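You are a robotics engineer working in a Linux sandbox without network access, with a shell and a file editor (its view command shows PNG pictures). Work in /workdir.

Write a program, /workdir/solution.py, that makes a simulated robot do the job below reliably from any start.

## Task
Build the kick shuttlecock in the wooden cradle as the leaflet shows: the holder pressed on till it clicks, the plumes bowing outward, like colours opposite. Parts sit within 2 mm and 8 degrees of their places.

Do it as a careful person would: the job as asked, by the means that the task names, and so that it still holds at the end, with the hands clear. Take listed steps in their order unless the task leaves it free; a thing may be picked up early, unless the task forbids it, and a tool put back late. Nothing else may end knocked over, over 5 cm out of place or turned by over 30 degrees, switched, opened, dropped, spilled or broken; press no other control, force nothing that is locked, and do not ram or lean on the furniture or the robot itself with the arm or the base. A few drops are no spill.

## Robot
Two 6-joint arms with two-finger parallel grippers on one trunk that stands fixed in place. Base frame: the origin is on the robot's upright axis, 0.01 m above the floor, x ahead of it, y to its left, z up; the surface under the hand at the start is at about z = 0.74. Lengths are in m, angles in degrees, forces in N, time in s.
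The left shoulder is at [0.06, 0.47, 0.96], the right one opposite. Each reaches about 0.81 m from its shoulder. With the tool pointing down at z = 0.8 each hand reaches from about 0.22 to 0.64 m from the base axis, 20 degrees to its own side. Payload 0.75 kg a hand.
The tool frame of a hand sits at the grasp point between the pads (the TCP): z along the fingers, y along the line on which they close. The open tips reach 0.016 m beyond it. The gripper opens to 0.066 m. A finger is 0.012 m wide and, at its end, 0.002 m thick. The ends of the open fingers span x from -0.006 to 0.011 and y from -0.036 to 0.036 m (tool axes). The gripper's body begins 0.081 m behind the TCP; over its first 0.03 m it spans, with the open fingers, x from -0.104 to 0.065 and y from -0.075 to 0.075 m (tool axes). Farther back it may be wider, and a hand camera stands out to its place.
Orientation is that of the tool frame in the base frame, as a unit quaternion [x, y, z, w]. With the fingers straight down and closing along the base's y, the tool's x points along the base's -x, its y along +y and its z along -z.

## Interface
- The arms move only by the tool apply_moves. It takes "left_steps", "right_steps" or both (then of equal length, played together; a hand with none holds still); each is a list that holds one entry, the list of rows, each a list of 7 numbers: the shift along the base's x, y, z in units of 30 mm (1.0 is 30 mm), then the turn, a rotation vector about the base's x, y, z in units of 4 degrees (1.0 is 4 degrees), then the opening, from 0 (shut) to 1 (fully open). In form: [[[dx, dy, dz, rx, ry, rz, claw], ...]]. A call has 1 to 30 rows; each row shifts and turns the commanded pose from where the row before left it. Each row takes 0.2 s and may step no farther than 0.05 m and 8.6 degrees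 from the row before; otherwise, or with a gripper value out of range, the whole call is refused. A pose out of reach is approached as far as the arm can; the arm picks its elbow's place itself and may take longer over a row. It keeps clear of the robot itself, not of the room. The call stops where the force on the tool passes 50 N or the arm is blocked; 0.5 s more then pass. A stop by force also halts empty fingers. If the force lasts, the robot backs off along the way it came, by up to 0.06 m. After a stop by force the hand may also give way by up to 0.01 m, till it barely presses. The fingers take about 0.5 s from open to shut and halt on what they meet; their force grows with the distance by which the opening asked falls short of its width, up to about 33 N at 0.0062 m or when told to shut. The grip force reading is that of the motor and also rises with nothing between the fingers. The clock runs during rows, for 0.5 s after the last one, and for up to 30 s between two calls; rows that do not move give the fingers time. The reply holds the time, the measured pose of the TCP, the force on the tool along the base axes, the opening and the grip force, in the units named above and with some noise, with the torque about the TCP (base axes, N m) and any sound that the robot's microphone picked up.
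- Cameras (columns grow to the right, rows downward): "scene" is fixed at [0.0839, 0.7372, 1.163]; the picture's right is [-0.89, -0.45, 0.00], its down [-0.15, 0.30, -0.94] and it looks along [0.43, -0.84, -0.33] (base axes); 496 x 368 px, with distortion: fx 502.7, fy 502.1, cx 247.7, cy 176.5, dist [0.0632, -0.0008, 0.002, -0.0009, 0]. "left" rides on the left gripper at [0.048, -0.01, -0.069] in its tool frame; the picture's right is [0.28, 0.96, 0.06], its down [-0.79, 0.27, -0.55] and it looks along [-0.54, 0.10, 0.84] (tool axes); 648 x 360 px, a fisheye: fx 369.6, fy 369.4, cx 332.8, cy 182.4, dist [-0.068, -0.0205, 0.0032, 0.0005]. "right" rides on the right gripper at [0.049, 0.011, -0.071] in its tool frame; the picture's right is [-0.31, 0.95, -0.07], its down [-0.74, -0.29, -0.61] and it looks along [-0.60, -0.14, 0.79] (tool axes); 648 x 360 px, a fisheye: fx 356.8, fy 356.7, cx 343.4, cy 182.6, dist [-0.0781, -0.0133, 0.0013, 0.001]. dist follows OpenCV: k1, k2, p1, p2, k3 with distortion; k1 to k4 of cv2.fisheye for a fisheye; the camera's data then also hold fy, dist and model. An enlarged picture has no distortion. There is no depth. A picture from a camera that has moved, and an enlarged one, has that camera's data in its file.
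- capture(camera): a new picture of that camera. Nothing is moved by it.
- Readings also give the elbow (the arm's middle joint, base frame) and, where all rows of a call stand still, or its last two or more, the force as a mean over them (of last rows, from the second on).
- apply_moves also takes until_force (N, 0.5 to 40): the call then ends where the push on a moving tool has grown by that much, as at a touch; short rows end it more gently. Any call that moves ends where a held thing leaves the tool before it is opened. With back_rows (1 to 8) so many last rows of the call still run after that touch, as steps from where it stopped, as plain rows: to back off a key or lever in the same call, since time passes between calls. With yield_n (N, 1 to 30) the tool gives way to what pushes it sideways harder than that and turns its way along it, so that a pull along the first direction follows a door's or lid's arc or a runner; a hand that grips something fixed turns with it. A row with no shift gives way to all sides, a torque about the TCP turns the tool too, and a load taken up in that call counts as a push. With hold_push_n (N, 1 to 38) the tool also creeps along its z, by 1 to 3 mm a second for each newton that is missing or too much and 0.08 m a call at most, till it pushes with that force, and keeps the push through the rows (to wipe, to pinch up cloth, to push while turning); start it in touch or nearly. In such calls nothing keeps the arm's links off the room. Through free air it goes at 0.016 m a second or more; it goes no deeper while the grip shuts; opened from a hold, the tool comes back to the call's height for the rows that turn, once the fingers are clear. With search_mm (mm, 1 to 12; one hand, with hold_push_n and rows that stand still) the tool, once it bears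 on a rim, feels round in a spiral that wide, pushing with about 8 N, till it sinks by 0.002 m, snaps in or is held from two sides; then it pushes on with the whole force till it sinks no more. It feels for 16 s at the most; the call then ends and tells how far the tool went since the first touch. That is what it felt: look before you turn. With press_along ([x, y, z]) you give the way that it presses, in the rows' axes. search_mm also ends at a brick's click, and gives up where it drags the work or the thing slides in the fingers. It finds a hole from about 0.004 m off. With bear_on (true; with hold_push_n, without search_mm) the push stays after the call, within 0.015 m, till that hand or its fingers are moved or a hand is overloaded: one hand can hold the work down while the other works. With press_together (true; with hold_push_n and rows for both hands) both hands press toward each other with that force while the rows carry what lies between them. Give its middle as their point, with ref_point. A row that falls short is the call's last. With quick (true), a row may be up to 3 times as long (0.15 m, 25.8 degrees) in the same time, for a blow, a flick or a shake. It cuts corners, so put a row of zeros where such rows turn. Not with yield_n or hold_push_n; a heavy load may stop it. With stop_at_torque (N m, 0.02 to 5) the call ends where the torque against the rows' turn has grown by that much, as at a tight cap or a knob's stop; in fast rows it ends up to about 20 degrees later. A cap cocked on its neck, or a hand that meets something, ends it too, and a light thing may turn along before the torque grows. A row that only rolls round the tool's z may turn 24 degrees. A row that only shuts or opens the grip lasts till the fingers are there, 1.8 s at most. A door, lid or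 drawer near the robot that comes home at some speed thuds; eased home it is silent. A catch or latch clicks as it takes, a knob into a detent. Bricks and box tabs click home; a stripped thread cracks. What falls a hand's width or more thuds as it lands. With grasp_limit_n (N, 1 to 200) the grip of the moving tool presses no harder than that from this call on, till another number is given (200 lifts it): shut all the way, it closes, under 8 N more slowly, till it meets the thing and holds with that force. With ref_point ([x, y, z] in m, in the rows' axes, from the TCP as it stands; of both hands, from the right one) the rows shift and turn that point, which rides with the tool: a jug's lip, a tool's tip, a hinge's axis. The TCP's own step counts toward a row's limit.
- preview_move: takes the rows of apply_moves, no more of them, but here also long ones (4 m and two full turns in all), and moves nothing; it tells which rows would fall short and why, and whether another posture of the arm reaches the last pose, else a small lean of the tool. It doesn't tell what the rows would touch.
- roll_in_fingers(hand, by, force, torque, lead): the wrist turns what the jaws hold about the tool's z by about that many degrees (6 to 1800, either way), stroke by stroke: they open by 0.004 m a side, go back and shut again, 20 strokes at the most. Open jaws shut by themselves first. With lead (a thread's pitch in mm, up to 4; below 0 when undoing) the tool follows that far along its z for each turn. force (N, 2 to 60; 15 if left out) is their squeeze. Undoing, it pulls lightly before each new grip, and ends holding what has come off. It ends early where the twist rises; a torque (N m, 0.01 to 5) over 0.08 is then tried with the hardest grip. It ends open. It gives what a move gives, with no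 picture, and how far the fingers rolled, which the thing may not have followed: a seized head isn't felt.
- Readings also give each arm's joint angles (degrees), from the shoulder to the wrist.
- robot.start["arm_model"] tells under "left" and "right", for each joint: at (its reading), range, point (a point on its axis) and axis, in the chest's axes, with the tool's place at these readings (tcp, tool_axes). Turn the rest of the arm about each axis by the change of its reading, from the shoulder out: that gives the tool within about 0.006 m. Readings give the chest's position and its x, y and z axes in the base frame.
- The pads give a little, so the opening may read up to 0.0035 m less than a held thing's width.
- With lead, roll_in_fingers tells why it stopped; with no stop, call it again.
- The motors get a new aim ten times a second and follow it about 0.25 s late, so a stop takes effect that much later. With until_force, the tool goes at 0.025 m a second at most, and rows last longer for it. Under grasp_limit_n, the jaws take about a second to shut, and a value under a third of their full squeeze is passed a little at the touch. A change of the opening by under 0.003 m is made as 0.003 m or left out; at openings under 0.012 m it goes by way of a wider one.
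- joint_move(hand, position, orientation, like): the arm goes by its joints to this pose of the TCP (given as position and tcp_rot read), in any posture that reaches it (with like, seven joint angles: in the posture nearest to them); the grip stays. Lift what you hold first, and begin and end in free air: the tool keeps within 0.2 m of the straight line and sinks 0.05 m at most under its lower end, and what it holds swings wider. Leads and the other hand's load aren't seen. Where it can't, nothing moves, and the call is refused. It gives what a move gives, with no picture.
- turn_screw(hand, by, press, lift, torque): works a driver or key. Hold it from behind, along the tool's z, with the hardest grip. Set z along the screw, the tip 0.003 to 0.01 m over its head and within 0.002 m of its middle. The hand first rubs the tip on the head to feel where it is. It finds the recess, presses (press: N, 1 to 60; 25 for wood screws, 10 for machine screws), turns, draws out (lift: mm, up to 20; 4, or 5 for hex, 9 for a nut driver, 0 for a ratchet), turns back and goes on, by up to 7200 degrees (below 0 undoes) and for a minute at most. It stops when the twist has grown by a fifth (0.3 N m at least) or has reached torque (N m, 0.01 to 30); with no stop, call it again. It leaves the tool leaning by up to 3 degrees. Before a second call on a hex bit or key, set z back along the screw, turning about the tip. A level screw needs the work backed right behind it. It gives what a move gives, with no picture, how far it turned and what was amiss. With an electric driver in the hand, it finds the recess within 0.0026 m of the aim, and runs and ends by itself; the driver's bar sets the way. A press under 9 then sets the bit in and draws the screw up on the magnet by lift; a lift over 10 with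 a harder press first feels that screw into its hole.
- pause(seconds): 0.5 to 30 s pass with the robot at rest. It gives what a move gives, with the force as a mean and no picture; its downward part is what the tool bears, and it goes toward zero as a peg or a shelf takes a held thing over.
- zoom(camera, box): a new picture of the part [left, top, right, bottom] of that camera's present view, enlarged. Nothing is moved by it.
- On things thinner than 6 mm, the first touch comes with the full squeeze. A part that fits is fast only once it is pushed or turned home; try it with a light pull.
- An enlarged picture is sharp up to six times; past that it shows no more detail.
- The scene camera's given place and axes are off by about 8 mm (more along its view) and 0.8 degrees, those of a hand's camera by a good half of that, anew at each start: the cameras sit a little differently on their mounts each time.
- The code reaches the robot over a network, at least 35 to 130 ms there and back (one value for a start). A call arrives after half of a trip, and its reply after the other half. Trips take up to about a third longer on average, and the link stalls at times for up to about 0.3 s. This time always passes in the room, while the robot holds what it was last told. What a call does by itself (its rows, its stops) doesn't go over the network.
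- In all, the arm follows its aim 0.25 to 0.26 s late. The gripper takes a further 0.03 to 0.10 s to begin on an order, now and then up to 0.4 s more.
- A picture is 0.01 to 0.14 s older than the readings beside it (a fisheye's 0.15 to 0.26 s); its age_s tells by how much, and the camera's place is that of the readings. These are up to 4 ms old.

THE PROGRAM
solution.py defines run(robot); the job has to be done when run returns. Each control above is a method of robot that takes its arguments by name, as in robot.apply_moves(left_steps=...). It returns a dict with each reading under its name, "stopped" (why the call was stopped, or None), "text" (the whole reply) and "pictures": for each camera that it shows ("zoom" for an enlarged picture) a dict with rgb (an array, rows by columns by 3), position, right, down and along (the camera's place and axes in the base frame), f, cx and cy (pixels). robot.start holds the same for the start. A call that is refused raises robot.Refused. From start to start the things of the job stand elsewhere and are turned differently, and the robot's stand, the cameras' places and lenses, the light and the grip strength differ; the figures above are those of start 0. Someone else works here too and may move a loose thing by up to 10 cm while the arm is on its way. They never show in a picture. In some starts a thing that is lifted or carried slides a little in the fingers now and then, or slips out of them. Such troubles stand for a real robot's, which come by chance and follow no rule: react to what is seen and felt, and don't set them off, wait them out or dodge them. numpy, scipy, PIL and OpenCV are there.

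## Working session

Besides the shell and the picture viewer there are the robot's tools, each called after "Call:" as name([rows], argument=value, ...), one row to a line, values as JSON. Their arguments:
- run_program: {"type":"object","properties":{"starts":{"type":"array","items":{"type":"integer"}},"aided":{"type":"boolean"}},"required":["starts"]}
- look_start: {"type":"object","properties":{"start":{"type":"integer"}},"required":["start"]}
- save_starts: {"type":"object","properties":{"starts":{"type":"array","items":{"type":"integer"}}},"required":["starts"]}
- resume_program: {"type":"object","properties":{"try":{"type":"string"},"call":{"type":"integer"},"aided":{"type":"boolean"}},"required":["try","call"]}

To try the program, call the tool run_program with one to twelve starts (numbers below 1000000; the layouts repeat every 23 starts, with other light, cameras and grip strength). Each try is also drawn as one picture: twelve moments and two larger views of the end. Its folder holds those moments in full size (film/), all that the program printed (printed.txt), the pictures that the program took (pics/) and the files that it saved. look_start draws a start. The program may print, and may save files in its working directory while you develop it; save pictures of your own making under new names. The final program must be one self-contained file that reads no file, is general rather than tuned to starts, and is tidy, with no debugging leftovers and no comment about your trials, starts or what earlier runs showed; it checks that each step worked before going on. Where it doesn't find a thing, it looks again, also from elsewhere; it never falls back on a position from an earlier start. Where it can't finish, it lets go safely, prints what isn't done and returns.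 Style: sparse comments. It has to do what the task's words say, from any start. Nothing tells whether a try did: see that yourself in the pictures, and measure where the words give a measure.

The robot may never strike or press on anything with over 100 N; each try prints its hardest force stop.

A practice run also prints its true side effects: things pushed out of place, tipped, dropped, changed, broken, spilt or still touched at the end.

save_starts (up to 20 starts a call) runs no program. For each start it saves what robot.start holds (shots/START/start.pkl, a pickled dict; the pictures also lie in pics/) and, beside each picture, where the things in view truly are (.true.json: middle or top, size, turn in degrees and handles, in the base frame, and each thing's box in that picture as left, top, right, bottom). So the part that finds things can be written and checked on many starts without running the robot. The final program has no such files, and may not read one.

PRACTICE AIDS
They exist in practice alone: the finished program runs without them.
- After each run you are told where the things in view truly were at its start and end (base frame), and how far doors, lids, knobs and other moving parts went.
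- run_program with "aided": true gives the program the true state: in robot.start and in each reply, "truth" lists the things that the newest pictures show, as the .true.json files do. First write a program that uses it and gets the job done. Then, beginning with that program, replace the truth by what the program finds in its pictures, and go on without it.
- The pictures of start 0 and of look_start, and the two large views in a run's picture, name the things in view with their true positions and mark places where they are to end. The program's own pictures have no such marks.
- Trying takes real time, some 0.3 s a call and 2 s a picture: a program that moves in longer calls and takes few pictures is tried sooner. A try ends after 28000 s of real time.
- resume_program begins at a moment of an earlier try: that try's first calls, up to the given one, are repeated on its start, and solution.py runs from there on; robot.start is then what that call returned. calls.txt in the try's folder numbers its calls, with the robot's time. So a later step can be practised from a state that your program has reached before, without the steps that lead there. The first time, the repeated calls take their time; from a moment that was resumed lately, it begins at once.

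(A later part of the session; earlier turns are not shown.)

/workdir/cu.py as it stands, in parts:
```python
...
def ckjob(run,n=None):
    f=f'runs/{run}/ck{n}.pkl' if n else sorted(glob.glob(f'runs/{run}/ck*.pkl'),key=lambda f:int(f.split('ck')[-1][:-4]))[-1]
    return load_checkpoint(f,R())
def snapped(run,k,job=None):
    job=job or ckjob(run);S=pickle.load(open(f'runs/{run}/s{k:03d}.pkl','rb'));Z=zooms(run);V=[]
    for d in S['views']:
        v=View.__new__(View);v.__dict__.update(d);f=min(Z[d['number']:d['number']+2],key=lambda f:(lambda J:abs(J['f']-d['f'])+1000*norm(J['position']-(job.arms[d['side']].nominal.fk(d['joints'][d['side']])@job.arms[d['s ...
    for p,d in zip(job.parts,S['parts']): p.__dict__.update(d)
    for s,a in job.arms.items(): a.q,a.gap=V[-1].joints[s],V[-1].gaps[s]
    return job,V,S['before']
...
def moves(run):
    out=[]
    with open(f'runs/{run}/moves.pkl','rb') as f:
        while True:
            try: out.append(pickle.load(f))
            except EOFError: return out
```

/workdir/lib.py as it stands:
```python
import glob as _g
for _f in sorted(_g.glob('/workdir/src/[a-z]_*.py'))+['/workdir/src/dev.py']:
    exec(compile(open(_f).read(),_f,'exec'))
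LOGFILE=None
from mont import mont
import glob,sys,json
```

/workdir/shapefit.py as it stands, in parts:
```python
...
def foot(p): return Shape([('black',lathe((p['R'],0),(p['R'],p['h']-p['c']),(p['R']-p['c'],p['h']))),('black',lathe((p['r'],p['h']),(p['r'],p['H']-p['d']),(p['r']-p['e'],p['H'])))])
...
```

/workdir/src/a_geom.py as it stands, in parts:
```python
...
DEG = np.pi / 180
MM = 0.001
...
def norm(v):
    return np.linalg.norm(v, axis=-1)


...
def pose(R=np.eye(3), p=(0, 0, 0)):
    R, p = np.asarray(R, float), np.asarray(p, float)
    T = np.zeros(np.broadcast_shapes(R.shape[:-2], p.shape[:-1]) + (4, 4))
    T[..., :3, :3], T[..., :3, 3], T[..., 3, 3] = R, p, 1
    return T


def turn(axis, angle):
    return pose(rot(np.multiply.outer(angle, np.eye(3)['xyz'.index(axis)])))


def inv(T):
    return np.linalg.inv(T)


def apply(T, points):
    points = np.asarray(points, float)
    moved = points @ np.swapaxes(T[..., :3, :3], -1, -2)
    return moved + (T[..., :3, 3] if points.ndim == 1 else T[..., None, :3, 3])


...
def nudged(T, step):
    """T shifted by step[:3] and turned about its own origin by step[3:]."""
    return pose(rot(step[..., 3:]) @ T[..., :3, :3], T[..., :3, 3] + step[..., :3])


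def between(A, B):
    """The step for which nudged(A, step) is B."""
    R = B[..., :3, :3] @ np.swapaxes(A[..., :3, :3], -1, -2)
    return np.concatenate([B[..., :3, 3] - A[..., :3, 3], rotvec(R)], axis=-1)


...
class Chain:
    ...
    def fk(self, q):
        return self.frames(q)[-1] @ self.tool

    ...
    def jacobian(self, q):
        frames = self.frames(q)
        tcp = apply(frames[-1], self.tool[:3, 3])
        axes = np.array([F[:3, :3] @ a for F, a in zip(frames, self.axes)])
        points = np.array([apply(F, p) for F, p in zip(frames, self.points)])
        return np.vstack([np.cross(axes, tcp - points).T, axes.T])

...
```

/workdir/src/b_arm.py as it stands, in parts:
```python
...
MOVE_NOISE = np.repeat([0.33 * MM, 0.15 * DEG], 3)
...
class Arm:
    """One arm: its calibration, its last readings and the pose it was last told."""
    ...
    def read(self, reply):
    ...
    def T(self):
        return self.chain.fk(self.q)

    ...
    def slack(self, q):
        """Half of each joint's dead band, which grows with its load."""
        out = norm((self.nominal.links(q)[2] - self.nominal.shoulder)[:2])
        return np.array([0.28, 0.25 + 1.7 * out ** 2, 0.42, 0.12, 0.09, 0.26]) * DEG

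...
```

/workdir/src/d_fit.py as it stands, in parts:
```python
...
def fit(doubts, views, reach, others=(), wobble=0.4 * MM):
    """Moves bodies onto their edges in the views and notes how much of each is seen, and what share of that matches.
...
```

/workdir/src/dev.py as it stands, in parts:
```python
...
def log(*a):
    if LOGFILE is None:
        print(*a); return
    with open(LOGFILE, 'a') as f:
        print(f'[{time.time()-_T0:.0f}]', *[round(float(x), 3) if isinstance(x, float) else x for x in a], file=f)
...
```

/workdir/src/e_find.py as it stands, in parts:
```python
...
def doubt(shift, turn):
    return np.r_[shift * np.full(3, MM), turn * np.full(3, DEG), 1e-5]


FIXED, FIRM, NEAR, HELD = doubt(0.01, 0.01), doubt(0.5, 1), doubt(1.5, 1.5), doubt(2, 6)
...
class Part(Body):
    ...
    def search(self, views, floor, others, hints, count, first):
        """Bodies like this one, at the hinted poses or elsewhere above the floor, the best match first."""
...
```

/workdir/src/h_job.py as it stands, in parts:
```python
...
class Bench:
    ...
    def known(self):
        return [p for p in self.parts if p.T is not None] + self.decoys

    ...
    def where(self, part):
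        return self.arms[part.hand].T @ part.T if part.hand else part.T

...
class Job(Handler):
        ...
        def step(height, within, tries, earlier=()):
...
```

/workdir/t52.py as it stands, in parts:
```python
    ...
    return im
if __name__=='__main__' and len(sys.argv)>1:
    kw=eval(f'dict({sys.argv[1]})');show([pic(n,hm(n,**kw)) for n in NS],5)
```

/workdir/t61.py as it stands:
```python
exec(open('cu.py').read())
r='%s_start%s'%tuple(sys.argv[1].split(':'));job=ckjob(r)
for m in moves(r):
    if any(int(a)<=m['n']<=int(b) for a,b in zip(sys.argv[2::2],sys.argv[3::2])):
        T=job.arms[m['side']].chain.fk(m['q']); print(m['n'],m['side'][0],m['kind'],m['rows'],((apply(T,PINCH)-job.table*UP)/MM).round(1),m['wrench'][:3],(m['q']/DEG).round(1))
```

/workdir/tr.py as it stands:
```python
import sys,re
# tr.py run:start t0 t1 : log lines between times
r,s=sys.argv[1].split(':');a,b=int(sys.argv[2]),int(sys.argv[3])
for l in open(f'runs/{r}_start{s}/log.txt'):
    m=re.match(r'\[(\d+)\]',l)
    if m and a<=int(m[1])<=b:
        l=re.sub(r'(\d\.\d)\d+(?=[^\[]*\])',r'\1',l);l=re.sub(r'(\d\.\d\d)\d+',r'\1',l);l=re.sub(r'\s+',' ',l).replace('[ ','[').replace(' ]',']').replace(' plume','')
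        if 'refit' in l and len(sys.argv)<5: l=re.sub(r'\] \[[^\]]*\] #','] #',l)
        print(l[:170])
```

View /tmp/m.png

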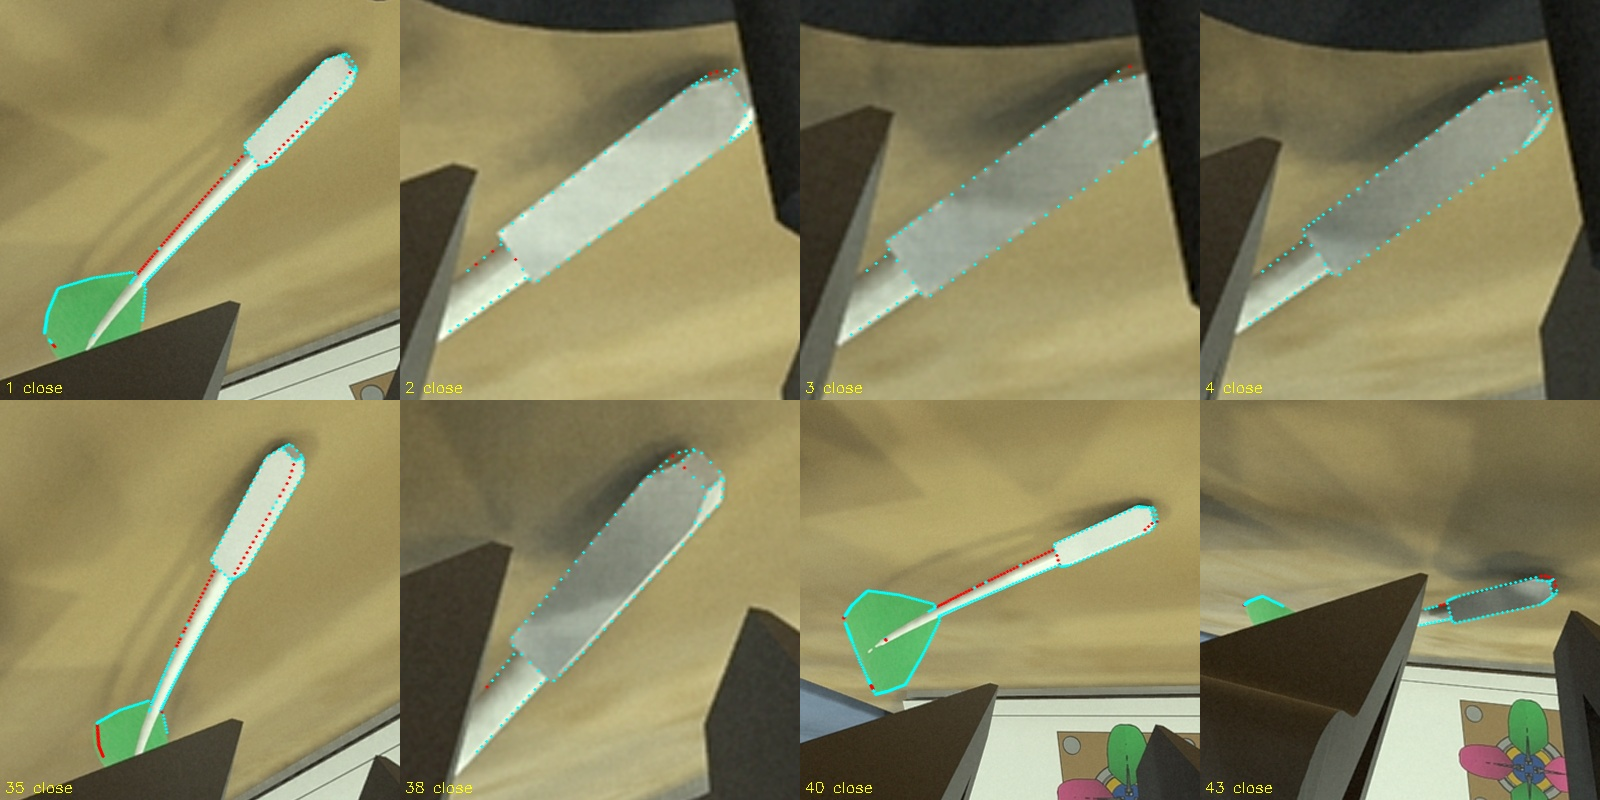

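```bash
cd /workdir; grep 'TROUBLE the left arm' runs/041_start26/log.txt | sed 's/.*build>//'; python t61.py 041:26 457 470 | cut -c1-75; grep -hE 'TROUBLE' runs/04[1]_start{20,21,22,34,36,40,41}/log.txt | cut -c1-130; cat > t63.py <<'E'
exec(open('cu.py').read())
LOGFILE=None
import re
for f in sorted(glob.glob('runs/0[34][14789]_*/log.txt')):
    L=open(f).read().split('\n');r=f.split('/')[1]
    for i,l in enumerate(L):
        m=re.search(r'TROUBLE the (steel washer|red disc|yellow disc) is not (in its place|where.*release)',l)
        if not m: continue
        k=int(re.findall(r'#(\d+)',' '.join(L[i-3:i]))[-1])
        try: job,V,_=snapped(r,k)
        except Exception as e: print(r,k,'--');continue
        p=[p for p in job.parts if p.name==m[1]][0];res=[]
        job.foot.T=_[1]
        for yaw in range(0,360,30):
            for tilt in (15,30,45):
                p.T=job.foot.T@turn('z',yaw*DEG)@pose(p=(0,0,.023*p.scale))@turn('y',tilt*DEG)@pose(p=(.002,0,-.001))
                fit({p:doubt(3,15),job.cradle:FIXED,job.foot:FIRM},V,4*MM,job.known(),1.5*MM);job.foot.T=_[1]
                A=inv(job.foot.T)@p.T;h=np.arctan2(A[1,2],A[0,2]);res.append((round(p.match,2),yaw,tilt,round(h/DEG),round(np.arccos(A[2,2])/DEG),(apply(turn('z',-h),A[:3,3])/p.mm).round(1).tolist()))
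        res.sort(reverse=True);print(r,k,m[1],res[0],sum(x[0]>res[0][0]-.05 for x in res))
E
OMP_NUM_THREADS=1 python t63.py
```

```text
set_aside>take>close_on>grip>play
457 l creep 2 [651.3  21.1   9. ] [-1.7  1.   2.8] [ 36.1  69.1  41.3  14.2
459 l creep 2 [650.3  21.5   8.1] [-5.3  3.4  2. ] [ 36.1  69.1  41.3  14. 
460 l creep 2 [650.3  21.5   8.1] [-3.   1.3  1.5] [ 36.1  69.1  41.3  14. 
461 l creep 2 [650.   21.8   8.3] [-3.4  2.6  0.6] [ 36.1  69.1  41.1  13.6
462 l creep 2 [649.9  21.9   8.2] [ 0.8  0.8 -0.7] [ 36.1  69.1  41.1  13.6
463 l creep 2 [649.9  21.9   8.2] [-2.   0.4 -0.2] [ 36.1  69.1  41.1  13.6
465 l glide 10 [651.1  21.   39.1] [11.3 -6.3 -4.2] [ 36.2  65.9  41.4  12.
466 l swing 6 [615.7  18.3 125.4] [ 9.3 -6.6 -2.8] [ 38.5  50.5  54.8   7.8
467 l swing 24 [400.2 213.4 145. ] [ 4.5 -5.2 -0.6] [ 51.3  17.9  99.5 -31.
468 l swing 7 [354.  251.   53.7] [ 0.5 -0.1  2. ] [ 53.   19.6 118.8 -38.7
469 l glide 12 [354.1 251.4  18.3] [ 0.1 -0.9  2.3] [ 53.3  25.2 119.4 -42.
470 l grip 3 [353.1 252.4  16.8] [-0.2  1.4  1.8] [ 53.2  25.4 119.4 -42.5 
[798] TROUBLE the red disc is not in its place build>mount>release
[405] TROUBLE the rubber foot is not where it was expected build>mount>take>close_on
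[709] TROUBLE the feather holder is not where it was expected build>mount>take>close_on
[315] TROUBLE the rubber foot is not where it was expected build>mount>take>close_on
[621] TROUBLE the rubber foot is not in its place build>mount>release
[1111] TROUBLE the steel washer does not go in build>mount>insert
[1179] TROUBLE the steel washer has turned in the fingers build>mount>insert><genexpr>>lined_up>step
[519] TROUBLE the rubber foot is not in its place build>mount>release
[978] TROUBLE the left arm was stopped: out of reach build>mount>release>glide>play
037_start0 44 yellow disc (0.86, 330, 15, 108, 28, [-0.0, 0.1, 21.7]) 24
037_start1 33 red disc (0.85, 180, 30, 84, 22, [-0.9, -0.2, 21.1]) 18
041_start20 43 red disc (0.83, 270, 15, 163, 39, [-1.2, -0.4, 22.1]) 21
041_start26 33 steel washer (0.77, 210, 45, 155, 66, [1.2, -0.1, 21.6]) 8
```

```bash
cd /workdir; python tr.py 041:36 560 625 | grep -E 'off|press|TROU' | cut -c1-100; python tr.py 041:36 625 1500 | grep -E 'off|press|TROU|pick|insert|hold|done' | cut -c1-100 | head -60; echo; python tr.py 041:40 470 700 | grep -E 'off|press|TROU|pick|done' | cut -c1-100|head -14; echo; python tr.py 041:41 900 985 | grep -E 'off|TROU|insert' | cut -c1-130
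```

```text
[568] off [-2.4 5.9 27.6 1.5 1.1 0.0] [2.9 -2.2 0.6] [0.1 -0.7 21.0] 
[572] off [0.7 -1.3 12.3 0.3 0.0 0.2] [-1.7 1.4 1.6] [0.2 -0.7 20.9] 
[587] off [0.5 -1.6 12.1 -0.2 -0.4 0.2] [-1.7 1.4 1.6] [0.3 -0.3 21.0] 
[595] off [0.2 -0.0 4.6 1.0 1.6 -0.4] [-1.5 1.4 -3.3] [0.3 -0.7 21.2] 
[598] off [0.2 -0.5 2.9 1.6 0.3 0.] 
[603] pressed 22 [3.7 -5.2 12.9] [477.2 41.6 799.7] 
[608] off [0.6 0.2 1.4 2.7 -2.9 0.] 
[613] pressed 32 [6.3 -6.6 19.5] [477.4 43.9 793.2] 
[621] off [-0.2 -0.0 2.1 -0.5 -0.2 0.] 
[621] TROUBLE the rubber foot is not in its place build>mount>release 
[702] feather holder [0.8] 
[719] pick rubber foot left 0.31 0.01 [0. 0. 17.8] [0.3 -0.1 -0.9] [47.5 48.6 67.3 -7.5 46. 23.9] 
[747] hold 6.2 [-0.5 0.7 3.2 -0.2 -3.0 0.0] pinch [-0.7 -0.3 21.2] 
[759] off [-1.3 -0.0 27.3 0.7 1.3 -0.1] [-6. 5.5 1.1] [-0.7 0.2 20.7] 
[759] insert rubber foot left 0.09 [45.6 48.0 61.8 0.9 54.9 1.7] [28.5 48.8 78.8 70.2 53.7 -115.6] 
[763] off [0.8 0.1 10.1 0.3 0.4 -0.0] [0.7 -0.3 1.4] [-0.7 0.2 20.6] 
[776] off [0.2 0.5 9.6 0.2 1.4 -0.0] [0.7 -0.3 1.4] [-0.3 -0.1 21.0] 
[785] off [-0.5 0.5 5.0 -0.1 0.0 0.1] [3.3 -3.1 -2.7] [-0.3 -0.6 20.6] 
[791] off [0.0 -0.2 4.4 -0.3 -0.5 0.1] [2.6 -3.2 -1.8] [-0.3 -0.5 20.7] 
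[794] off [0.0 -0.1 3.1 0.1 -2.0 -0.0] 
[799] pressed 22 [5.1 -4.7 16.5] [476.5 40.4 797.0] 
[804] off [-0.6 0.5 0.9 -1.1 -2.0 -0.0] 
[808] off [-0.5 0.5 0.8 -0.7 -2.0 -0.0] 
[808] CHECKPOINT 290 done rubber foot 
[810] pick steel washer left 0.72 0.03 [-0. -0. 0.9] [0.1 -0.1 -0.9] [32.3 40.8 83.9 4.0 45.9 -13.0]
[818] glide off left [4.7 -5.1 -33.9] [4.7 -4.9 2.9] 
[833] hold 25.8 [0.1 0.5 -0.1 0.0 -0.1 -0.0] pinch [-0.2 -0.4 1.1] 
[849] off [1.5 -5.9 40.4 -1.6 -2.5 -0.7] [-7.6 8. 0.7] [0.3 -0.1 1.4] 
[849] insert steel washer left 0.34 [46.2 52.3 52.1 -0.2 64.3 2.5] [29.0 43.1 94.6 99.1 50.4 89.4] 
[855] glide off left [-5.1 3.3 -6.7] [4.5 -5.7 3.5] 
[858] off [4.6 -6.3 27.3 -0.1 -0.9 0.3] [9.3 -9.3 -1.9] [0.4 -0.0 1.2] 
[866] off [4.7 -6.3 27.3 0.0 -0.6 0.3] [9.3 -9.3 -1.9] [0.4 -0.0 1.2] 
[869] glide off left [-4.3 6.1 -10.2] [4.6 -5.8 2.3] 
[876] off [3.4 -3.9 19.6 -0.8 -0.7 0.0] [5.3 -5.4 -3.4] [0.5 0.0 1.1] 
[885] off [3.1 -3.2 21.0 -1.2 -1.0 0.0] [4.3 -4.6 -2.6] [0.4 -0.0 1.1] 
[894] off [3.3 -3.5 21.3 -1.1 -1.1 0.0] [3.5 -2.8 -2.7] [0.3 0.0 1.2] 
[903] off [3.5 -3.5 21.3 -1.3 -1.1 0.0] [4.4 -5.9 -2.5] [0.4 0.0 1.2] 
[909] off [2.3 -2.6 25.3 -0.5 -0.9 0.1] [1.8 -2.7 -2.6] [0.4 -0.1 1.2] 
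[931] off [2.2 -2.4 25.6 -0.8 -0.9 0.1] [1.8 -2.7 -2.6] [0.5 -0.1 1.1] 
[943] off [4.6 -4.5 24.8 -0.4 -0.2 -0.2] [-6.8 7.5 1.2] [0.2 -0.1 1.2] 
[954] off [1.5 -1.3 17.7 -0.3 -0.6 0.2] [1.9 -0.6 -3.4] [0.3 -0.1 1.3] 
[964] off [1.9 -2.6 21.8 -0.2 -0.4 0.2] [0.7 -0.5 -2.] [0.5 -0.0 1.0] 
[974] off [3.3 -3.6 22.0 -0.8 -0.7 0.1] [6.3 -5.3 -1.5] [0.4 -0.1 1.1] 
[981] off [0.8 -1.1 22.4 -0.1 -0.7 0.1] [1.9 -1.6 -3.7] [0.4 0.0 1.3] 
[1003] off [0.9 -1.0 22.4 -0.1 -0.4 0.1] [1.9 -1.6 -3.7] [0.4 0.0 1.3] 
[1014] off [3.8 -4.0 22.6 -0.7 -1.2 0.1] [6.1 -5.8 -1.6] [0.3 -0.1 1.3] 
[1024] off [2.6 -2.7 19.0 -0.6 -1.0 0.1] [6.6 -7.3 -1.9] [0.3 -0.0 1.2] 
[1034] off [1.7 -2.1 18.0 -0.6 -0.7 0.1] [7.4 -7.2 -2.9] [0.4 -0.1 1.3] 
[1045] off [2.0 -2.2 19.7 -0.6 -0.6 0.1] [-0.6 0. -1.3] [0.4 -0.0 1.2] 
[1053] off [0.6 -0.8 20.7 0.2 -0.5 0.1] [2.4 -2.5 -3.5] [0.4 0.0 1.4] 
[1074] off [0.7 -0.6 20.9 -0.5 -0.4 0.1] [2.4 -2.5 -3.5] [0.4 0.0 1.1] 
[1084] off [2.8 -2.9 21.3 -1.1 -1.0 0.1] [1.1 -0.6 -1.1] [0.3 0.1 1.0] 
[1094] off [2.7 -2.8 19.3 -1.5 -1.0 0.1] [5.7 -6.1 -1.6] [0.4 0.1 1.1] 
[1102] off [2.7 -2.9 19.3 -1.5 -1.1 0.1] [6.1 -6.4 -1.9] [0.4 0.1 1.1] 
[1111] off [2.3 -2.2 19.7 -1.1 -0.8 0.1] [-3.4 3.3 -2.3] [0.2 0.1 1.1] 
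[1111] TROUBLE the steel washer does not go in build>mount>insert 
[1115] hold 25.8 [0.2 0.7 0.7 0.5 -1.7 -0.0] pinch [-0.1 -0.5 1.8] 
[1144] off [3.2 -5.5 42.4 1.3 0.9 -0.4] [-7.2 8.9 1.2] [0.5 -0.1 0.9] 
[1144] insert steel washer left 1.14 [46.8 58.4 39.5 -2.9 76.1 33.9] [26.9 59.9 50.8 58.6 71.7 -148.
[1147] glide off left [-2.9 5.6 -18.6] [-1.0 -0.2 -10.8] 
[1150] glide off left [1.0 0.2 10.8] [-0.9 0.3 -10.9] 
[1153] glide off left [0.9 -0.3 10.9] [-1.3 2.0 -9.8] 
[1156] glide off left [1.3 -2.0 9.8] [-2.7 1.9 -10.0] 
[1159] off [-2.4 2.3 14.9 -1.6 -22.3 0.2] [5.7 -6.9 -2.] [-0.0 0.1 -0.1] 
[1179] off [-2.4 2.3 14.9 -1.5 -22.4 0.2] [5.7 -6.9 -2.] [-0.0 0.0 -0.0] 
[1179] TROUBLE the steel washer has turned in the fingers build>mount>insert><genexpr>>lined_up>step
[1183] glide off left [0. 0. 30.] [-2.3 2.8 -15.7] 
[1184] hold 25.8 [0.1 0.4 0.4 -0.0 -3.0 0.2] pinch [-0.1 -0.4 0.3] 
[1209] off [-4.6 0.2 24.4 -4.1 1.0 -0.4] [6.8 -6. -2.8] [0.7 -0.2 -0.2] 
[1209] insert steel washer left 0.36 [41.4 46.1 70.4 17.2 46.8 123.8] [32.5 37.2 96.6 84.6 40.5 -75.

[483] off [0.5 0.0 10.8 0.1 -0.1 0.0] [0. 0.5 1.4] [0.6 0.0 19.8] 
[492] off [0.3 0.0 5.2 -1.3 0.3 -0.1] [1.1 0.8 -2.5] [0.4 0.1 19.8] 
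[495] off [0.1 -0.1 3.1 -1.8 0.3 0.] 
[500] pressed 22 [-1.1 -2.5 15.8] [488. -149.7 811.1] 
[505] off [0.0 -1.0 2.0 -2.4 -0.4 0.] 
[511] pressed 32 [-0.1 -3. 27.5] [489.0 -150.7 811.7] 
[519] off [0.9 -1.1 2.6 -2.4 -0.9 0.] 
[519] TROUBLE the rubber foot is not in its place build>mount>release 
[627] pick rubber foot right 0.10 0.01 [0. -0. 19.1] [0.1 0.0 -0.9] [37.7 41.0 77.4 -3.7 51.7 1.7] 
[667] off [-0.4 -0.3 29.6 0.0 0.6 0.1] [1.2 2.3 0.4] [-0.0 -0.3 18.5] 
[671] off [-1.1 0.1 12.0 -0.0 0.3 -0.2] [0.3 0.3 1.7] [0.3 -0.2 18.0] 
[684] off [-1.1 0.2 11.7 -0.0 0.4 -0.2] [0.3 0.3 1.7] [0.3 -0.3 18.3] 
[688] off [-0.2 0. 4.1 -0.4 0.4 0.0] [-0.8 0. 0.9] [0.7 -0.2 18.4] 
[691] off [0.4 0.1 3.1 -0.8 0.5 -0.] 

[941] off [0.4 15.5 34.7 0.1 3.4 -0.9] [0.7 -1.4 1.1] [0.6 2.4 28.3] 
[941] insert pink left 0.54 [61.8 39.2 113.6 -103.8 70.4 156.1] [45.8 47.5 60.8 38.7 45. -103.7] 
[944] off [0.9 -0.7 23.2 0.4 -0.2 -0.4] [-0.2 4.1 2.8] [0.7 2.3 28.0] 
[957] off [0.8 -0.7 23.1 0.0 0.1 -0.0] [-0.2 4.1 2.8] [0.7 2.4 28.0] 
[961] off [0.4 0.2 15.4 -0.1 0.2 -0.1] [-0.8 2.8 2.5] [0.6 2.3 28.0] 
[966] off [0.3 0.0 9.2 1.6 -0.1 1.2] [-0.8 3.4 3.4] [0.9 2.1 28.6] 
[978] TROUBLE the left arm was stopped: out of reach build>mount>release>glide>play 
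```

```bash
cd /workdir; grep -c anchored runs/041_*/log.txt | tr '\n' ' '; echo; grep -c 'glide off' runs/041_*/log.txt | sed 's/.*start//; s/.log.txt//' | tr '\n' ' '; echo; grep anchored runs/041_start36/log.txt; cat > t64.py <<'E'
exec(open('cu.py').read())
r='%s_start%s'%tuple(sys.argv[1].split(':'))
f=lambda x:' '.join(f'{v:5.2f}' for v in x/DEG)
for m in moves(r):
    if any(int(a)<=m['n']<=int(b) for a,b in zip(sys.argv[3::2],sys.argv[4::2])) and m['side'][0]==sys.argv[2]:
        J=[1,2,4];print(m['n'],m['kind'][:5],'told',f((m['aim']-m['aim0'])[J]),'moved',f((m['q']-m['q0'])[J]),'lead',f((m['aim']+m['sag']-m['q'])[J]),'band',f(m['band'][0][J]),'|',f(m['band'][1][J]),'q3',round(m['q'][2]/DEG))
E
python t64.py 041:36 l 291 298 308 345
```

```text
runs/041_start20/log.txt:0 runs/041_start21/log.txt:0 runs/041_start22/log.txt:4 runs/041_start26/log.txt:0 runs/041_start27/log.txt:0 runs/041_start33/log.txt:0 runs/041_start34/log.txt:0 runs/041_start36/log.txt:12 runs/041_start40/log.txt:0 runs/041_start41/log.txt:2 
20:0 21:1 22:0 26:0 27:2 33:1 34:0 36:10 40:0 41:0 
[815]   anchored left [-0.21 -0.33  1.15 -0.09  0.    0.12]
[1129]   anchored left [ 0.    0.   -3.18 -0.31  1.28 -0.31]
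[1200]   anchored left [-0.23  1.13  1.5   2.58 -2.13 -2.49]
[1717]   anchored left [ 0.02  0.7   0.    0.1   1.   -0.39]
[1743]   anchored left [-0.01 -1.05  0.95  1.58 -0.89 -0.68]
[1758]   anchored right [-0.02  0.    1.43 -0.01 -0.39 -0.47]
[1795]   anchored right [ 0.43  0.39 -1.84  0.06  0.95 -0.06]
[1935]   anchored right [ 0.   -0.45  0.   -0.6  -0.54  0.62]
[1967]   anchored right [-0.14 -0.35  0.    0.    0.02 -2.68]
[2086]   anchored right [ 0.    1.02  0.79  0.56 -0.04  0.77]
[2353]   anchored left [-0.    0.   -1.39 -0.25  0.53 -0.4 ]
[2356]   anchored left [-0.48 -0.1   1.67 -0.29 -1.97 -0.97]
292 grip told  0.00 -0.00  0.00 moved -0.00  0.00  0.02 lead -1.22  0.80 -0.12 band -1.10 -0.50 -0.17 |  0.47  0.57 -0.05 q3 70
293 swing told -6.59 13.21  2.40 moved -7.63 14.69  1.62 lead -0.32 -0.73  0.59 band -1.14 -0.43 -0.22 |  0.44  0.65 -0.09 q3 85
295 glide told  6.52 -3.35 -2.05 moved  5.67 -3.89 -1.20 lead  0.24  0.96 -0.26 band -0.64 -0.42 -0.09 |  0.64  0.42  0.09 q3 81
296 creep told -1.34  1.14  0.25 moved  0.03  0.36  0.11 lead -1.14  1.74 -0.13 band -0.76  0.58 -0.18 |  0.44  0.88 -0.02 q3 81
297 creep told -0.16  0.04  0.13 moved  0.01  0.07  0.17 lead -1.31  1.71 -0.18 band -0.98  0.69 -0.23 |  0.39  1.03 -0.05 q3 81
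298 creep told -0.07 -0.13  0.16 moved -0.02  0.03  0.18 lead -1.36  1.55 -0.20 band -1.11  0.76 -0.26 |  0.37  1.03 -0.09 q3 81
308 grip told  0.00 -0.00  0.00 moved -0.00  0.01 -0.09 lead  0.01  1.01 -0.08 band -1.26  0.67 -0.17 |  0.46  1.03 -0.08 q3 80
309 glide told -4.85 -1.20  4.39 moved -3.23 -1.28  4.61 lead -1.61  1.11 -0.31 band -1.27  0.68 -0.18 |  0.46  1.03 -0.09 q3 79
311 swing told 14.49 -26.81  9.38 moved 13.13 -27.01  9.28 lead -0.08  1.36 -0.18 band -1.31  0.89 -0.38 |  0.32  1.03 -0.28 q3 52
316 glide told  3.00 -2.90  2.86 moved  3.22 -3.43  3.22 lead -0.30  1.88 -0.55 band -1.23  1.01 -0.23 |  0.11  1.03 -0.04 q3 49
317 creep told  0.51 -1.65  1.13 moved  0.83 -2.24  1.44 lead -0.60  2.47 -0.86 band -1.46  1.03 -0.63 | -0.15  1.03 -0.44 q3 46
318 creep told  0.04 -0.91  0.86 moved  0.20 -1.04  0.85 lead -0.76  2.61 -0.85 band -1.52  1.03 -0.64 | -0.25  1.03 -0.52 q3 45
319 glide told -2.24  2.69 -2.70 moved -0.40  1.52 -2.10 lead -2.60  3.78 -1.44 band -1.52  1.03 -0.64 | -0.32  1.03 -0.53 q3 47
325 glide told  0.09  1.21 -1.71 moved -0.06  1.75 -2.34 lead -2.45  3.23 -0.80 band -1.52  1.03 -0.64 | -0.66  1.03 -0.64 q3 49
326 creep told -0.40  0.82 -0.41 moved -0.61  1.21 -0.59 lead -2.24  2.84 -0.63 band -1.51  0.92 -0.24 | -0.56  1.03 -0.27 q3 50
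327 creep told  0.13 -0.16  0.03 moved -0.01  0.01  0.01 lead -2.10  2.67 -0.61 band -1.50  1.03 -0.30 | -0.63  1.03 -0.34 q3 50
328 creep told  0.01 -0.11  0.10 moved  0.02 -0.04  0.14 lead -2.12  2.60 -0.65 band -1.50  1.03 -0.33 | -0.67  1.03 -0.39 q3 50
329 creep told -0.02  0.03 -0.02 moved -0.01  0.03 -0.05 lead -2.12  2.60 -0.62 band -1.50  1.03 -0.38 | -0.66  1.03 -0.32 q3 50
330 creep told  0.02 -0.03  0.02 moved  0.00  0.00  0.00 lead -2.11  2.57 -0.60 band -1.50  1.03 -0.38 | -0.70  1.03 -0.35 q3 50
333 creep told  0.02  0.02 -0.04 moved  0.00  0.00  0.00 lead -2.09  2.59 -0.64 band -1.50  1.03 -0.37 | -0.73  1.03 -0.38 q3 50
334 creep told  0.02 -0.06  0.03 moved -0.09 -0.01 -0.01 lead -1.98  2.55 -0.60 band -1.50  1.03 -0.37 | -0.75  1.03 -0.40 q3 50
335 creep told -0.00  0.00 -0.00 moved  0.00  0.00  0.00 lead -1.98  2.55 -0.60 band -1.50  1.03 -0.35 | -0.76  1.03 -0.40 q3 50
336 creep told  0.00 -0.00  0.00 moved -0.11  0.11  0.01 lead -1.87  2.43 -0.61 band -1.50  1.03 -0.34 | -0.76  1.03 -0.40 q3 50
337 creep told  0.01 -0.02  0.02 moved -0.19  0.39 -0.21 lead -1.68  2.02 -0.37 band -1.50  1.03 -0.32 | -0.75  1.03 -0.40 q3 50
338 creep told -0.14  0.32 -0.19 moved  0.00  0.00  0.00 lead -1.81  2.34 -0.56 band -1.48  1.03 -0.26 | -0.69  1.03 -0.27 q3 50
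341 creep told  0.05 -0.08  0.02 moved -0.05  0.06  0.15 lead -1.71  2.20 -0.69 band -1.48  1.03 -0.25 | -0.68  1.03 -0.27 q3 50
342 creep told  0.01  0.00 -0.01 moved  0.00  0.00  0.00 lead -1.70  2.20 -0.71 band -1.46  1.03 -0.28 | -0.65  1.03 -0.27 q3 50
343 creep told  0.01  0.02 -0.03 moved  0.00  0.00  0.00 lead -1.69  2.22 -0.73 band -1.45  1.03 -0.29 | -0.63  1.03 -0.30 q3 50
344 creep told  0.04 -0.03 -0.01 moved  0.01 -0.01 -0.01 lead -1.66  2.20 -0.73 band -1.43  1.03 -0.30 | -0.61  1.03 -0.32 q3 50
345 creep told  0.00  0.01 -0.01 moved  0.00 -0.02 -0.22 lead -1.66  2.23 -0.52 band -1.41  1.03 -0.32 | -0.58  1.03 -0.34 q3 50
```

```bash
cd /workdir; cat > t65.py <<'E'
exec(open('cu.py').read())
LOGFILE=None
DATA=[]
for r in sorted(glob.glob('runs/041_*')):
    r=r[5:];job=ckjob(r);M=moves(r)
    for s,a in job.arms.items(): DATA.append((r,a,[m for m in M if m['side']==s]))
def replay(learn,forget,P,show=False):
    E={'swing':[],'glide':[],'creep':[]};per={}
    for r,a,M in DATA:
        a.q=M[0]['q0'];a.command=a.nominal.fk(M[0]['aim0']);a.P=P;a.wide=np.zeros(6);a.band=None;forget(a)
        for m in M:
            a.q=m['q0'];aim0=a.aim;step=m.setdefault('step',None)
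            if step is None: step=m['step']=between(a.nominal.fk(m['aim0']),a.nominal.fk(m['aim']));m['J']=a.nominal.jacobian(m['q'])
            a.command=nudged(a.command,step);a.q=m['q'];aim=a.aim
            free=aim+m['sag']-m['q0'];band=a.band if m['kind']!='swing' else np.outer([-1,1],a.slack(a.q))
            pred=aim+m['sag']-np.clip(free,*band)
            if m['kind'] in E and norm(m['wrench'][:3])<15:
                e=norm(m['J'][:3]@(pred-m['q']))/MM;E[m['kind']].append(e)
                if m['kind']!='swing': per.setdefault(r[-2:],[]).append(e)
            if m['kind']!='press': learn(a,m['q']-m['q0'],aim-aim0,norm(step[3:])>.05*DEG)
    print({k:np.r_[np.mean(v),np.percentile(v,[50,90,99,100])].round(2).tolist() for k,v in E.items()},flush=True)
    if show: print({k:round(float(np.mean(v)),2) for k,v in per.items()})
def forget(self):
    P=self.P;slack=self.slack(self.q)
    self.band=np.outer([-1,1],slack)
    off=inv(self.nominal.jacobian(self.q))*np.repeat([P['c']*MM,P['r']*DEG],3)
    self.doubt=np.kron(np.ones((2,2)),off@off.T+np.eye(6)*(P['j']*DEG)**2)+np.kron(2*np.eye(2)-1,np.diag(slack*P['w'])**2)
def learn(self,moved,told,turned):
    P=self.P
    if np.abs(moved).max()>P['big']*DEG: forget(self)
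    noise=inv(self.nominal.jacobian(self.q))*MOVE_NOISE
    drift=turned*2*noise[:,3:]@noise[:,3:].T+np.eye(6)*(0.01*DEG+P['d']*norm(moved))**2+P['cd']*noise[:,:3]@noise[:,:3].T
    self.doubt=self.doubt+np.kron(np.ones((2,2)),drift)+np.eye(12)*(P['wd']*DEG)**2
    lead,way=self.lead,np.sign(moved)*(np.abs(moved)>0.09*DEG)*(moved*told>0)
    side,joint=np.nonzero([(way<0)|(way==0)&(lead<self.band[0]),(way>0)|(way==0)&(lead>self.band[1])])
    k=6*side+joint
    spread=self.doubt[np.ix_(k,k)]+noise[joint,:3]@noise[joint,:3].T+np.eye(len(k))*(P['n']*DEG)**2
    gain=self.doubt[:,k]@inv(spread)
    self.band=self.band+(gain@(lead[joint]-self.band[side,joint])).reshape(2,6)
    self.doubt=self.doubt-gain@self.doubt[k]
    if P['fold']:
        c=self.band.mean(0)*P['fold'];self.command=self.nominal.fk(self.aim-c);self.band=self.band-c
P0=dict(c=0,r=0,j=.1,w=.2,big=20,d=.005,fold=0,cd=0,wd=0,n=.04)
if __name__=='__main__':
    for v in sys.argv[1:]:
        print(v)
        if v=='now': replay(Arm.learn_bands,Arm.forget_bands,P0,True)
        else: replay(learn,forget,{**P0,**eval('dict(%s)'%v)},True)
E
time (OMP_NUM_THREADS=1 python t65.py now "" "c=1.5,r=.3" > /tmp/a1 & OMP_NUM_THREADS=1 python t65.py "fold=1" "c=1.5,r=.3,fold=1" "c=1.5,r=.3,fold=.2" > /tmp/a2; wait); cat /tmp/a1 /tmp/a2
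```

```text
now
{'swing': [3.16, 2.16, 3.87, 40.19, 56.78], 'glide': [3.06, 1.73, 4.05, 38.48, 45.31], 'creep': [2.29, 0.88, 2.29, 40.79, 46.69]}
{'20': 1.18, '21': 1.4, '22': 1.34, '26': 1.54, '27': 1.31, '33': 1.3, '34': 1.3, '36': 1.29, '40': 1.26, '41': 15.68}

{'swing': [3.16, 2.16, 3.87, 40.19, 56.78], 'glide': [2.09, 1.71, 3.76, 8.57, 44.17], 'creep': [1.08, 0.86, 2.13, 4.25, 15.98]}
{'20': 1.18, '21': 1.4, '22': 1.34, '26': 1.53, '27': 1.3, '33': 1.31, '34': 1.32, '36': 1.28, '40': 1.26, '41': 2.05}
c=1.5,r=.3
{'swing': [3.16, 2.16, 3.87, 40.19, 56.78], 'glide': [2.01, 1.7, 3.73, 6.85, 12.42], 'creep': [1.07, 0.86, 2.13, 4.15, 9.53]}
{'20': 1.18, '21': 1.4, '22': 1.34, '26': 1.53, '27': 1.3, '33': 1.31, '34': 1.32, '36': 1.28, '40': 1.25, '41': 1.68}
fold=1
{'swing': [2.3, 2.12, 3.83, 5.72, 30.85], 'glide': [1.95, 1.64, 3.56, 7.39, 12.29], 'creep': [1.04, 0.85, 2.05, 3.89, 9.39]}
{'20': 1.17, '21': 1.42, '22': 1.35, '26': 1.5, '27': 1.28, '33': 1.3, '34': 1.29, '36': 1.27, '40': 1.24, '41': 1.38}
c=1.5,r=.3,fold=1
{'swing': [2.31, 2.14, 3.86, 5.68, 30.85], 'glide': [1.95, 1.65, 3.65, 6.93, 12.29], 'creep': [1.04, 0.85, 2.06, 4.02, 9.39]}
{'20': 1.17, '21': 1.42, '22': 1.35, '26': 1.51, '27': 1.28, '33': 1.3, '34': 1.3, '36': 1.27, '40': 1.24, '41': 1.38}
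c=1.5,r=.3,fold=.2
{'swing': [1.95, 1.71, 3.18, 5.28, 38.24], 'glide': [1.95, 1.65, 3.61, 6.74, 12.18], 'creep': [1.04, 0.86, 2.07, 4.05, 9.33]}
{'20': 1.17, '21': 1.4, '22': 1.34, '26': 1.52, '27': 1.29, '33': 1.3, '34': 1.31, '36': 1.27, '40': 1.24, '41': 1.38}
real	0m40.596s
user	1m12.350s
sys	0m0.159s
```

```bash
cd /workdir; sed -i 's/^P0=.*/P0=dict(c=1,r=.2,j=.1,w=.2,big=20,d=.005,fold=.2,cd=0,wd=0,n=.04)/; s/%v)},True)/%v)})/' t65.py; (OMP_NUM_THREADS=1 python t65.py "" fold=.05 fold=.1 w=.35 w=.1 cd=.5 j=.05 > /tmp/a1 & OMP_NUM_THREADS=1 python t65.py big=10 big=60 d=.012 wd=.03 n=.08 n=.15 j=.2 > /tmp/a2; wait); cat /tmp/a1 /tmp/a2 | paste - - | tr -d "'"
```

```text
	{swing: [1.95, 1.71, 3.17, 5.29, 38.24], glide: [1.94, 1.65, 3.61, 6.9, 12.18], creep: [1.04, 0.85, 2.08, 4.05, 9.33]}
fold=.05	{swing: [2.01, 1.66, 3.14, 5.59, 74.28], glide: [1.94, 1.63, 3.6, 6.87, 12.19], creep: [1.04, 0.86, 2.07, 4.05, 9.35]}
fold=.1	{swing: [1.97, 1.68, 3.12, 5.37, 38.92], glide: [1.94, 1.64, 3.61, 6.88, 12.18], creep: [1.04, 0.85, 2.08, 4.05, 9.32]}
w=.35	{swing: [1.95, 1.72, 3.16, 5.35, 38.12], glide: [1.91, 1.59, 3.5, 6.94, 12.21], creep: [1.06, 0.86, 2.1, 4.04, 9.48]}
w=.1	{swing: [1.95, 1.72, 3.18, 5.25, 38.45], glide: [1.98, 1.68, 3.66, 6.43, 11.92], creep: [1.03, 0.85, 2.02, 3.94, 8.5]}
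cd=.5	{swing: [1.95, 1.72, 3.19, 5.33, 36.71], glide: [1.97, 1.68, 3.69, 6.69, 12.5], creep: [0.97, 0.76, 1.92, 4.06, 7.33]}
j=.05	{swing: [1.95, 1.71, 3.17, 5.3, 38.24], glide: [1.94, 1.65, 3.6, 7.0, 12.18], creep: [1.04, 0.86, 2.07, 4.04, 9.33]}
big=10	{swing: [1.95, 1.7, 3.15, 5.28, 38.12], glide: [1.95, 1.67, 3.49, 6.89, 13.67], creep: [1.04, 0.86, 2.06, 3.89, 5.29]}
big=60	{swing: [1.97, 1.73, 3.2, 5.42, 38.21], glide: [2.0, 1.69, 3.64, 8.48, 12.18], creep: [1.02, 0.84, 2.05, 3.73, 9.33]}
d=.012	{swing: [1.95, 1.72, 3.2, 5.25, 38.08], glide: [2.02, 1.72, 3.75, 7.23, 13.27], creep: [1.01, 0.81, 1.98, 4.16, 7.78]}
wd=.03	{swing: [1.95, 1.7, 3.17, 5.29, 37.86], glide: [1.93, 1.62, 3.47, 6.87, 12.81], creep: [0.99, 0.78, 1.94, 3.97, 9.24]}
n=.08	{swing: [1.95, 1.7, 3.17, 5.35, 38.21], glide: [1.9, 1.62, 3.48, 6.78, 11.07], creep: [1.04, 0.86, 2.04, 3.86, 5.87]}
n=.15	{swing: [1.95, 1.7, 3.17, 5.39, 38.53], glide: [1.86, 1.61, 3.41, 6.77, 9.41], creep: [1.06, 0.89, 2.05, 3.84, 5.88]}
j=.2	{swing: [1.95, 1.71, 3.17, 5.28, 38.24], glide: [1.95, 1.64, 3.6, 6.65, 12.18], creep: [1.04, 0.86, 2.08, 4.05, 9.33]}
```

```bash
cd /workdir; python - <<'E'
s=open('t65.py').read()
s=s.replace("np.eye(len(k))*(P['n']*DEG)**2","np.diag(P['n']*DEG+np.minimum(P['o']*abs(moved[joint]),P['om']*DEG))**2").replace("cd=0,wd=0,n=.04)","cd=.4,wd=.02,n=.06,o=0,om=.4)").replace("fold=.2,","fold=.15,")
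open('t65.py','w').write(s)
E
(OMP_NUM_THREADS=1 python t65.py "" o=.01 o=.03 o=.03,om=1 o=.03,cd=1 o=.03,c=.5,r=.1 > /tmp/a1 & OMP_NUM_THREADS=1 python t65.py o=.03,big=10 o=.03,wd=.05 o=.03,n=.12 o=.03,big=6 o=.03,d=0 o=.03,w=.3 > /tmp/a2; wait); cat /tmp/a1 /tmp/a2 | paste - - | tr -d "'" | sed 's/swing[^g]*g/g/'
```

```text
	{glide: [1.93, 1.6, 3.57, 6.79, 12.13], creep: [0.96, 0.76, 1.9, 3.98, 6.84]}
o=.01	{glide: [1.91, 1.61, 3.49, 6.69, 12.5], creep: [0.93, 0.74, 1.82, 3.94, 6.86]}
o=.03	{glide: [1.91, 1.64, 3.35, 6.7, 12.7], creep: [0.91, 0.74, 1.8, 3.77, 7.07]}
o=.03,om=1	{glide: [1.91, 1.6, 3.32, 7.09, 12.71], creep: [0.91, 0.74, 1.82, 3.74, 7.06]}
o=.03,cd=1	{glide: [1.92, 1.65, 3.36, 6.71, 12.68], creep: [0.91, 0.73, 1.8, 3.8, 7.62]}
o=.03,c=.5,r=.1	{glide: [1.91, 1.64, 3.33, 6.76, 12.69], creep: [0.91, 0.74, 1.8, 3.73, 7.07]}
o=.03,big=10	{glide: [1.91, 1.65, 3.32, 6.71, 13.22], creep: [0.91, 0.74, 1.8, 3.63, 5.16]}
o=.03,wd=.05	{glide: [1.91, 1.65, 3.33, 6.76, 13.11], creep: [0.9, 0.73, 1.77, 3.79, 8.12]}
o=.03,n=.12	{glide: [1.89, 1.62, 3.26, 6.53, 11.38], creep: [0.94, 0.76, 1.84, 3.75, 5.98]}
o=.03,big=6	{glide: [1.91, 1.64, 3.32, 6.71, 13.24], creep: [0.91, 0.73, 1.75, 3.69, 5.2]}
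o=.03,d=0	{glide: [1.84, 1.6, 3.09, 6.02, 14.19], creep: [0.9, 0.73, 1.76, 3.66, 7.08]}
o=.03,w=.3	{glide: [1.88, 1.6, 3.36, 6.72, 12.83], creep: [0.91, 0.75, 1.79, 3.67, 7.33]}
```

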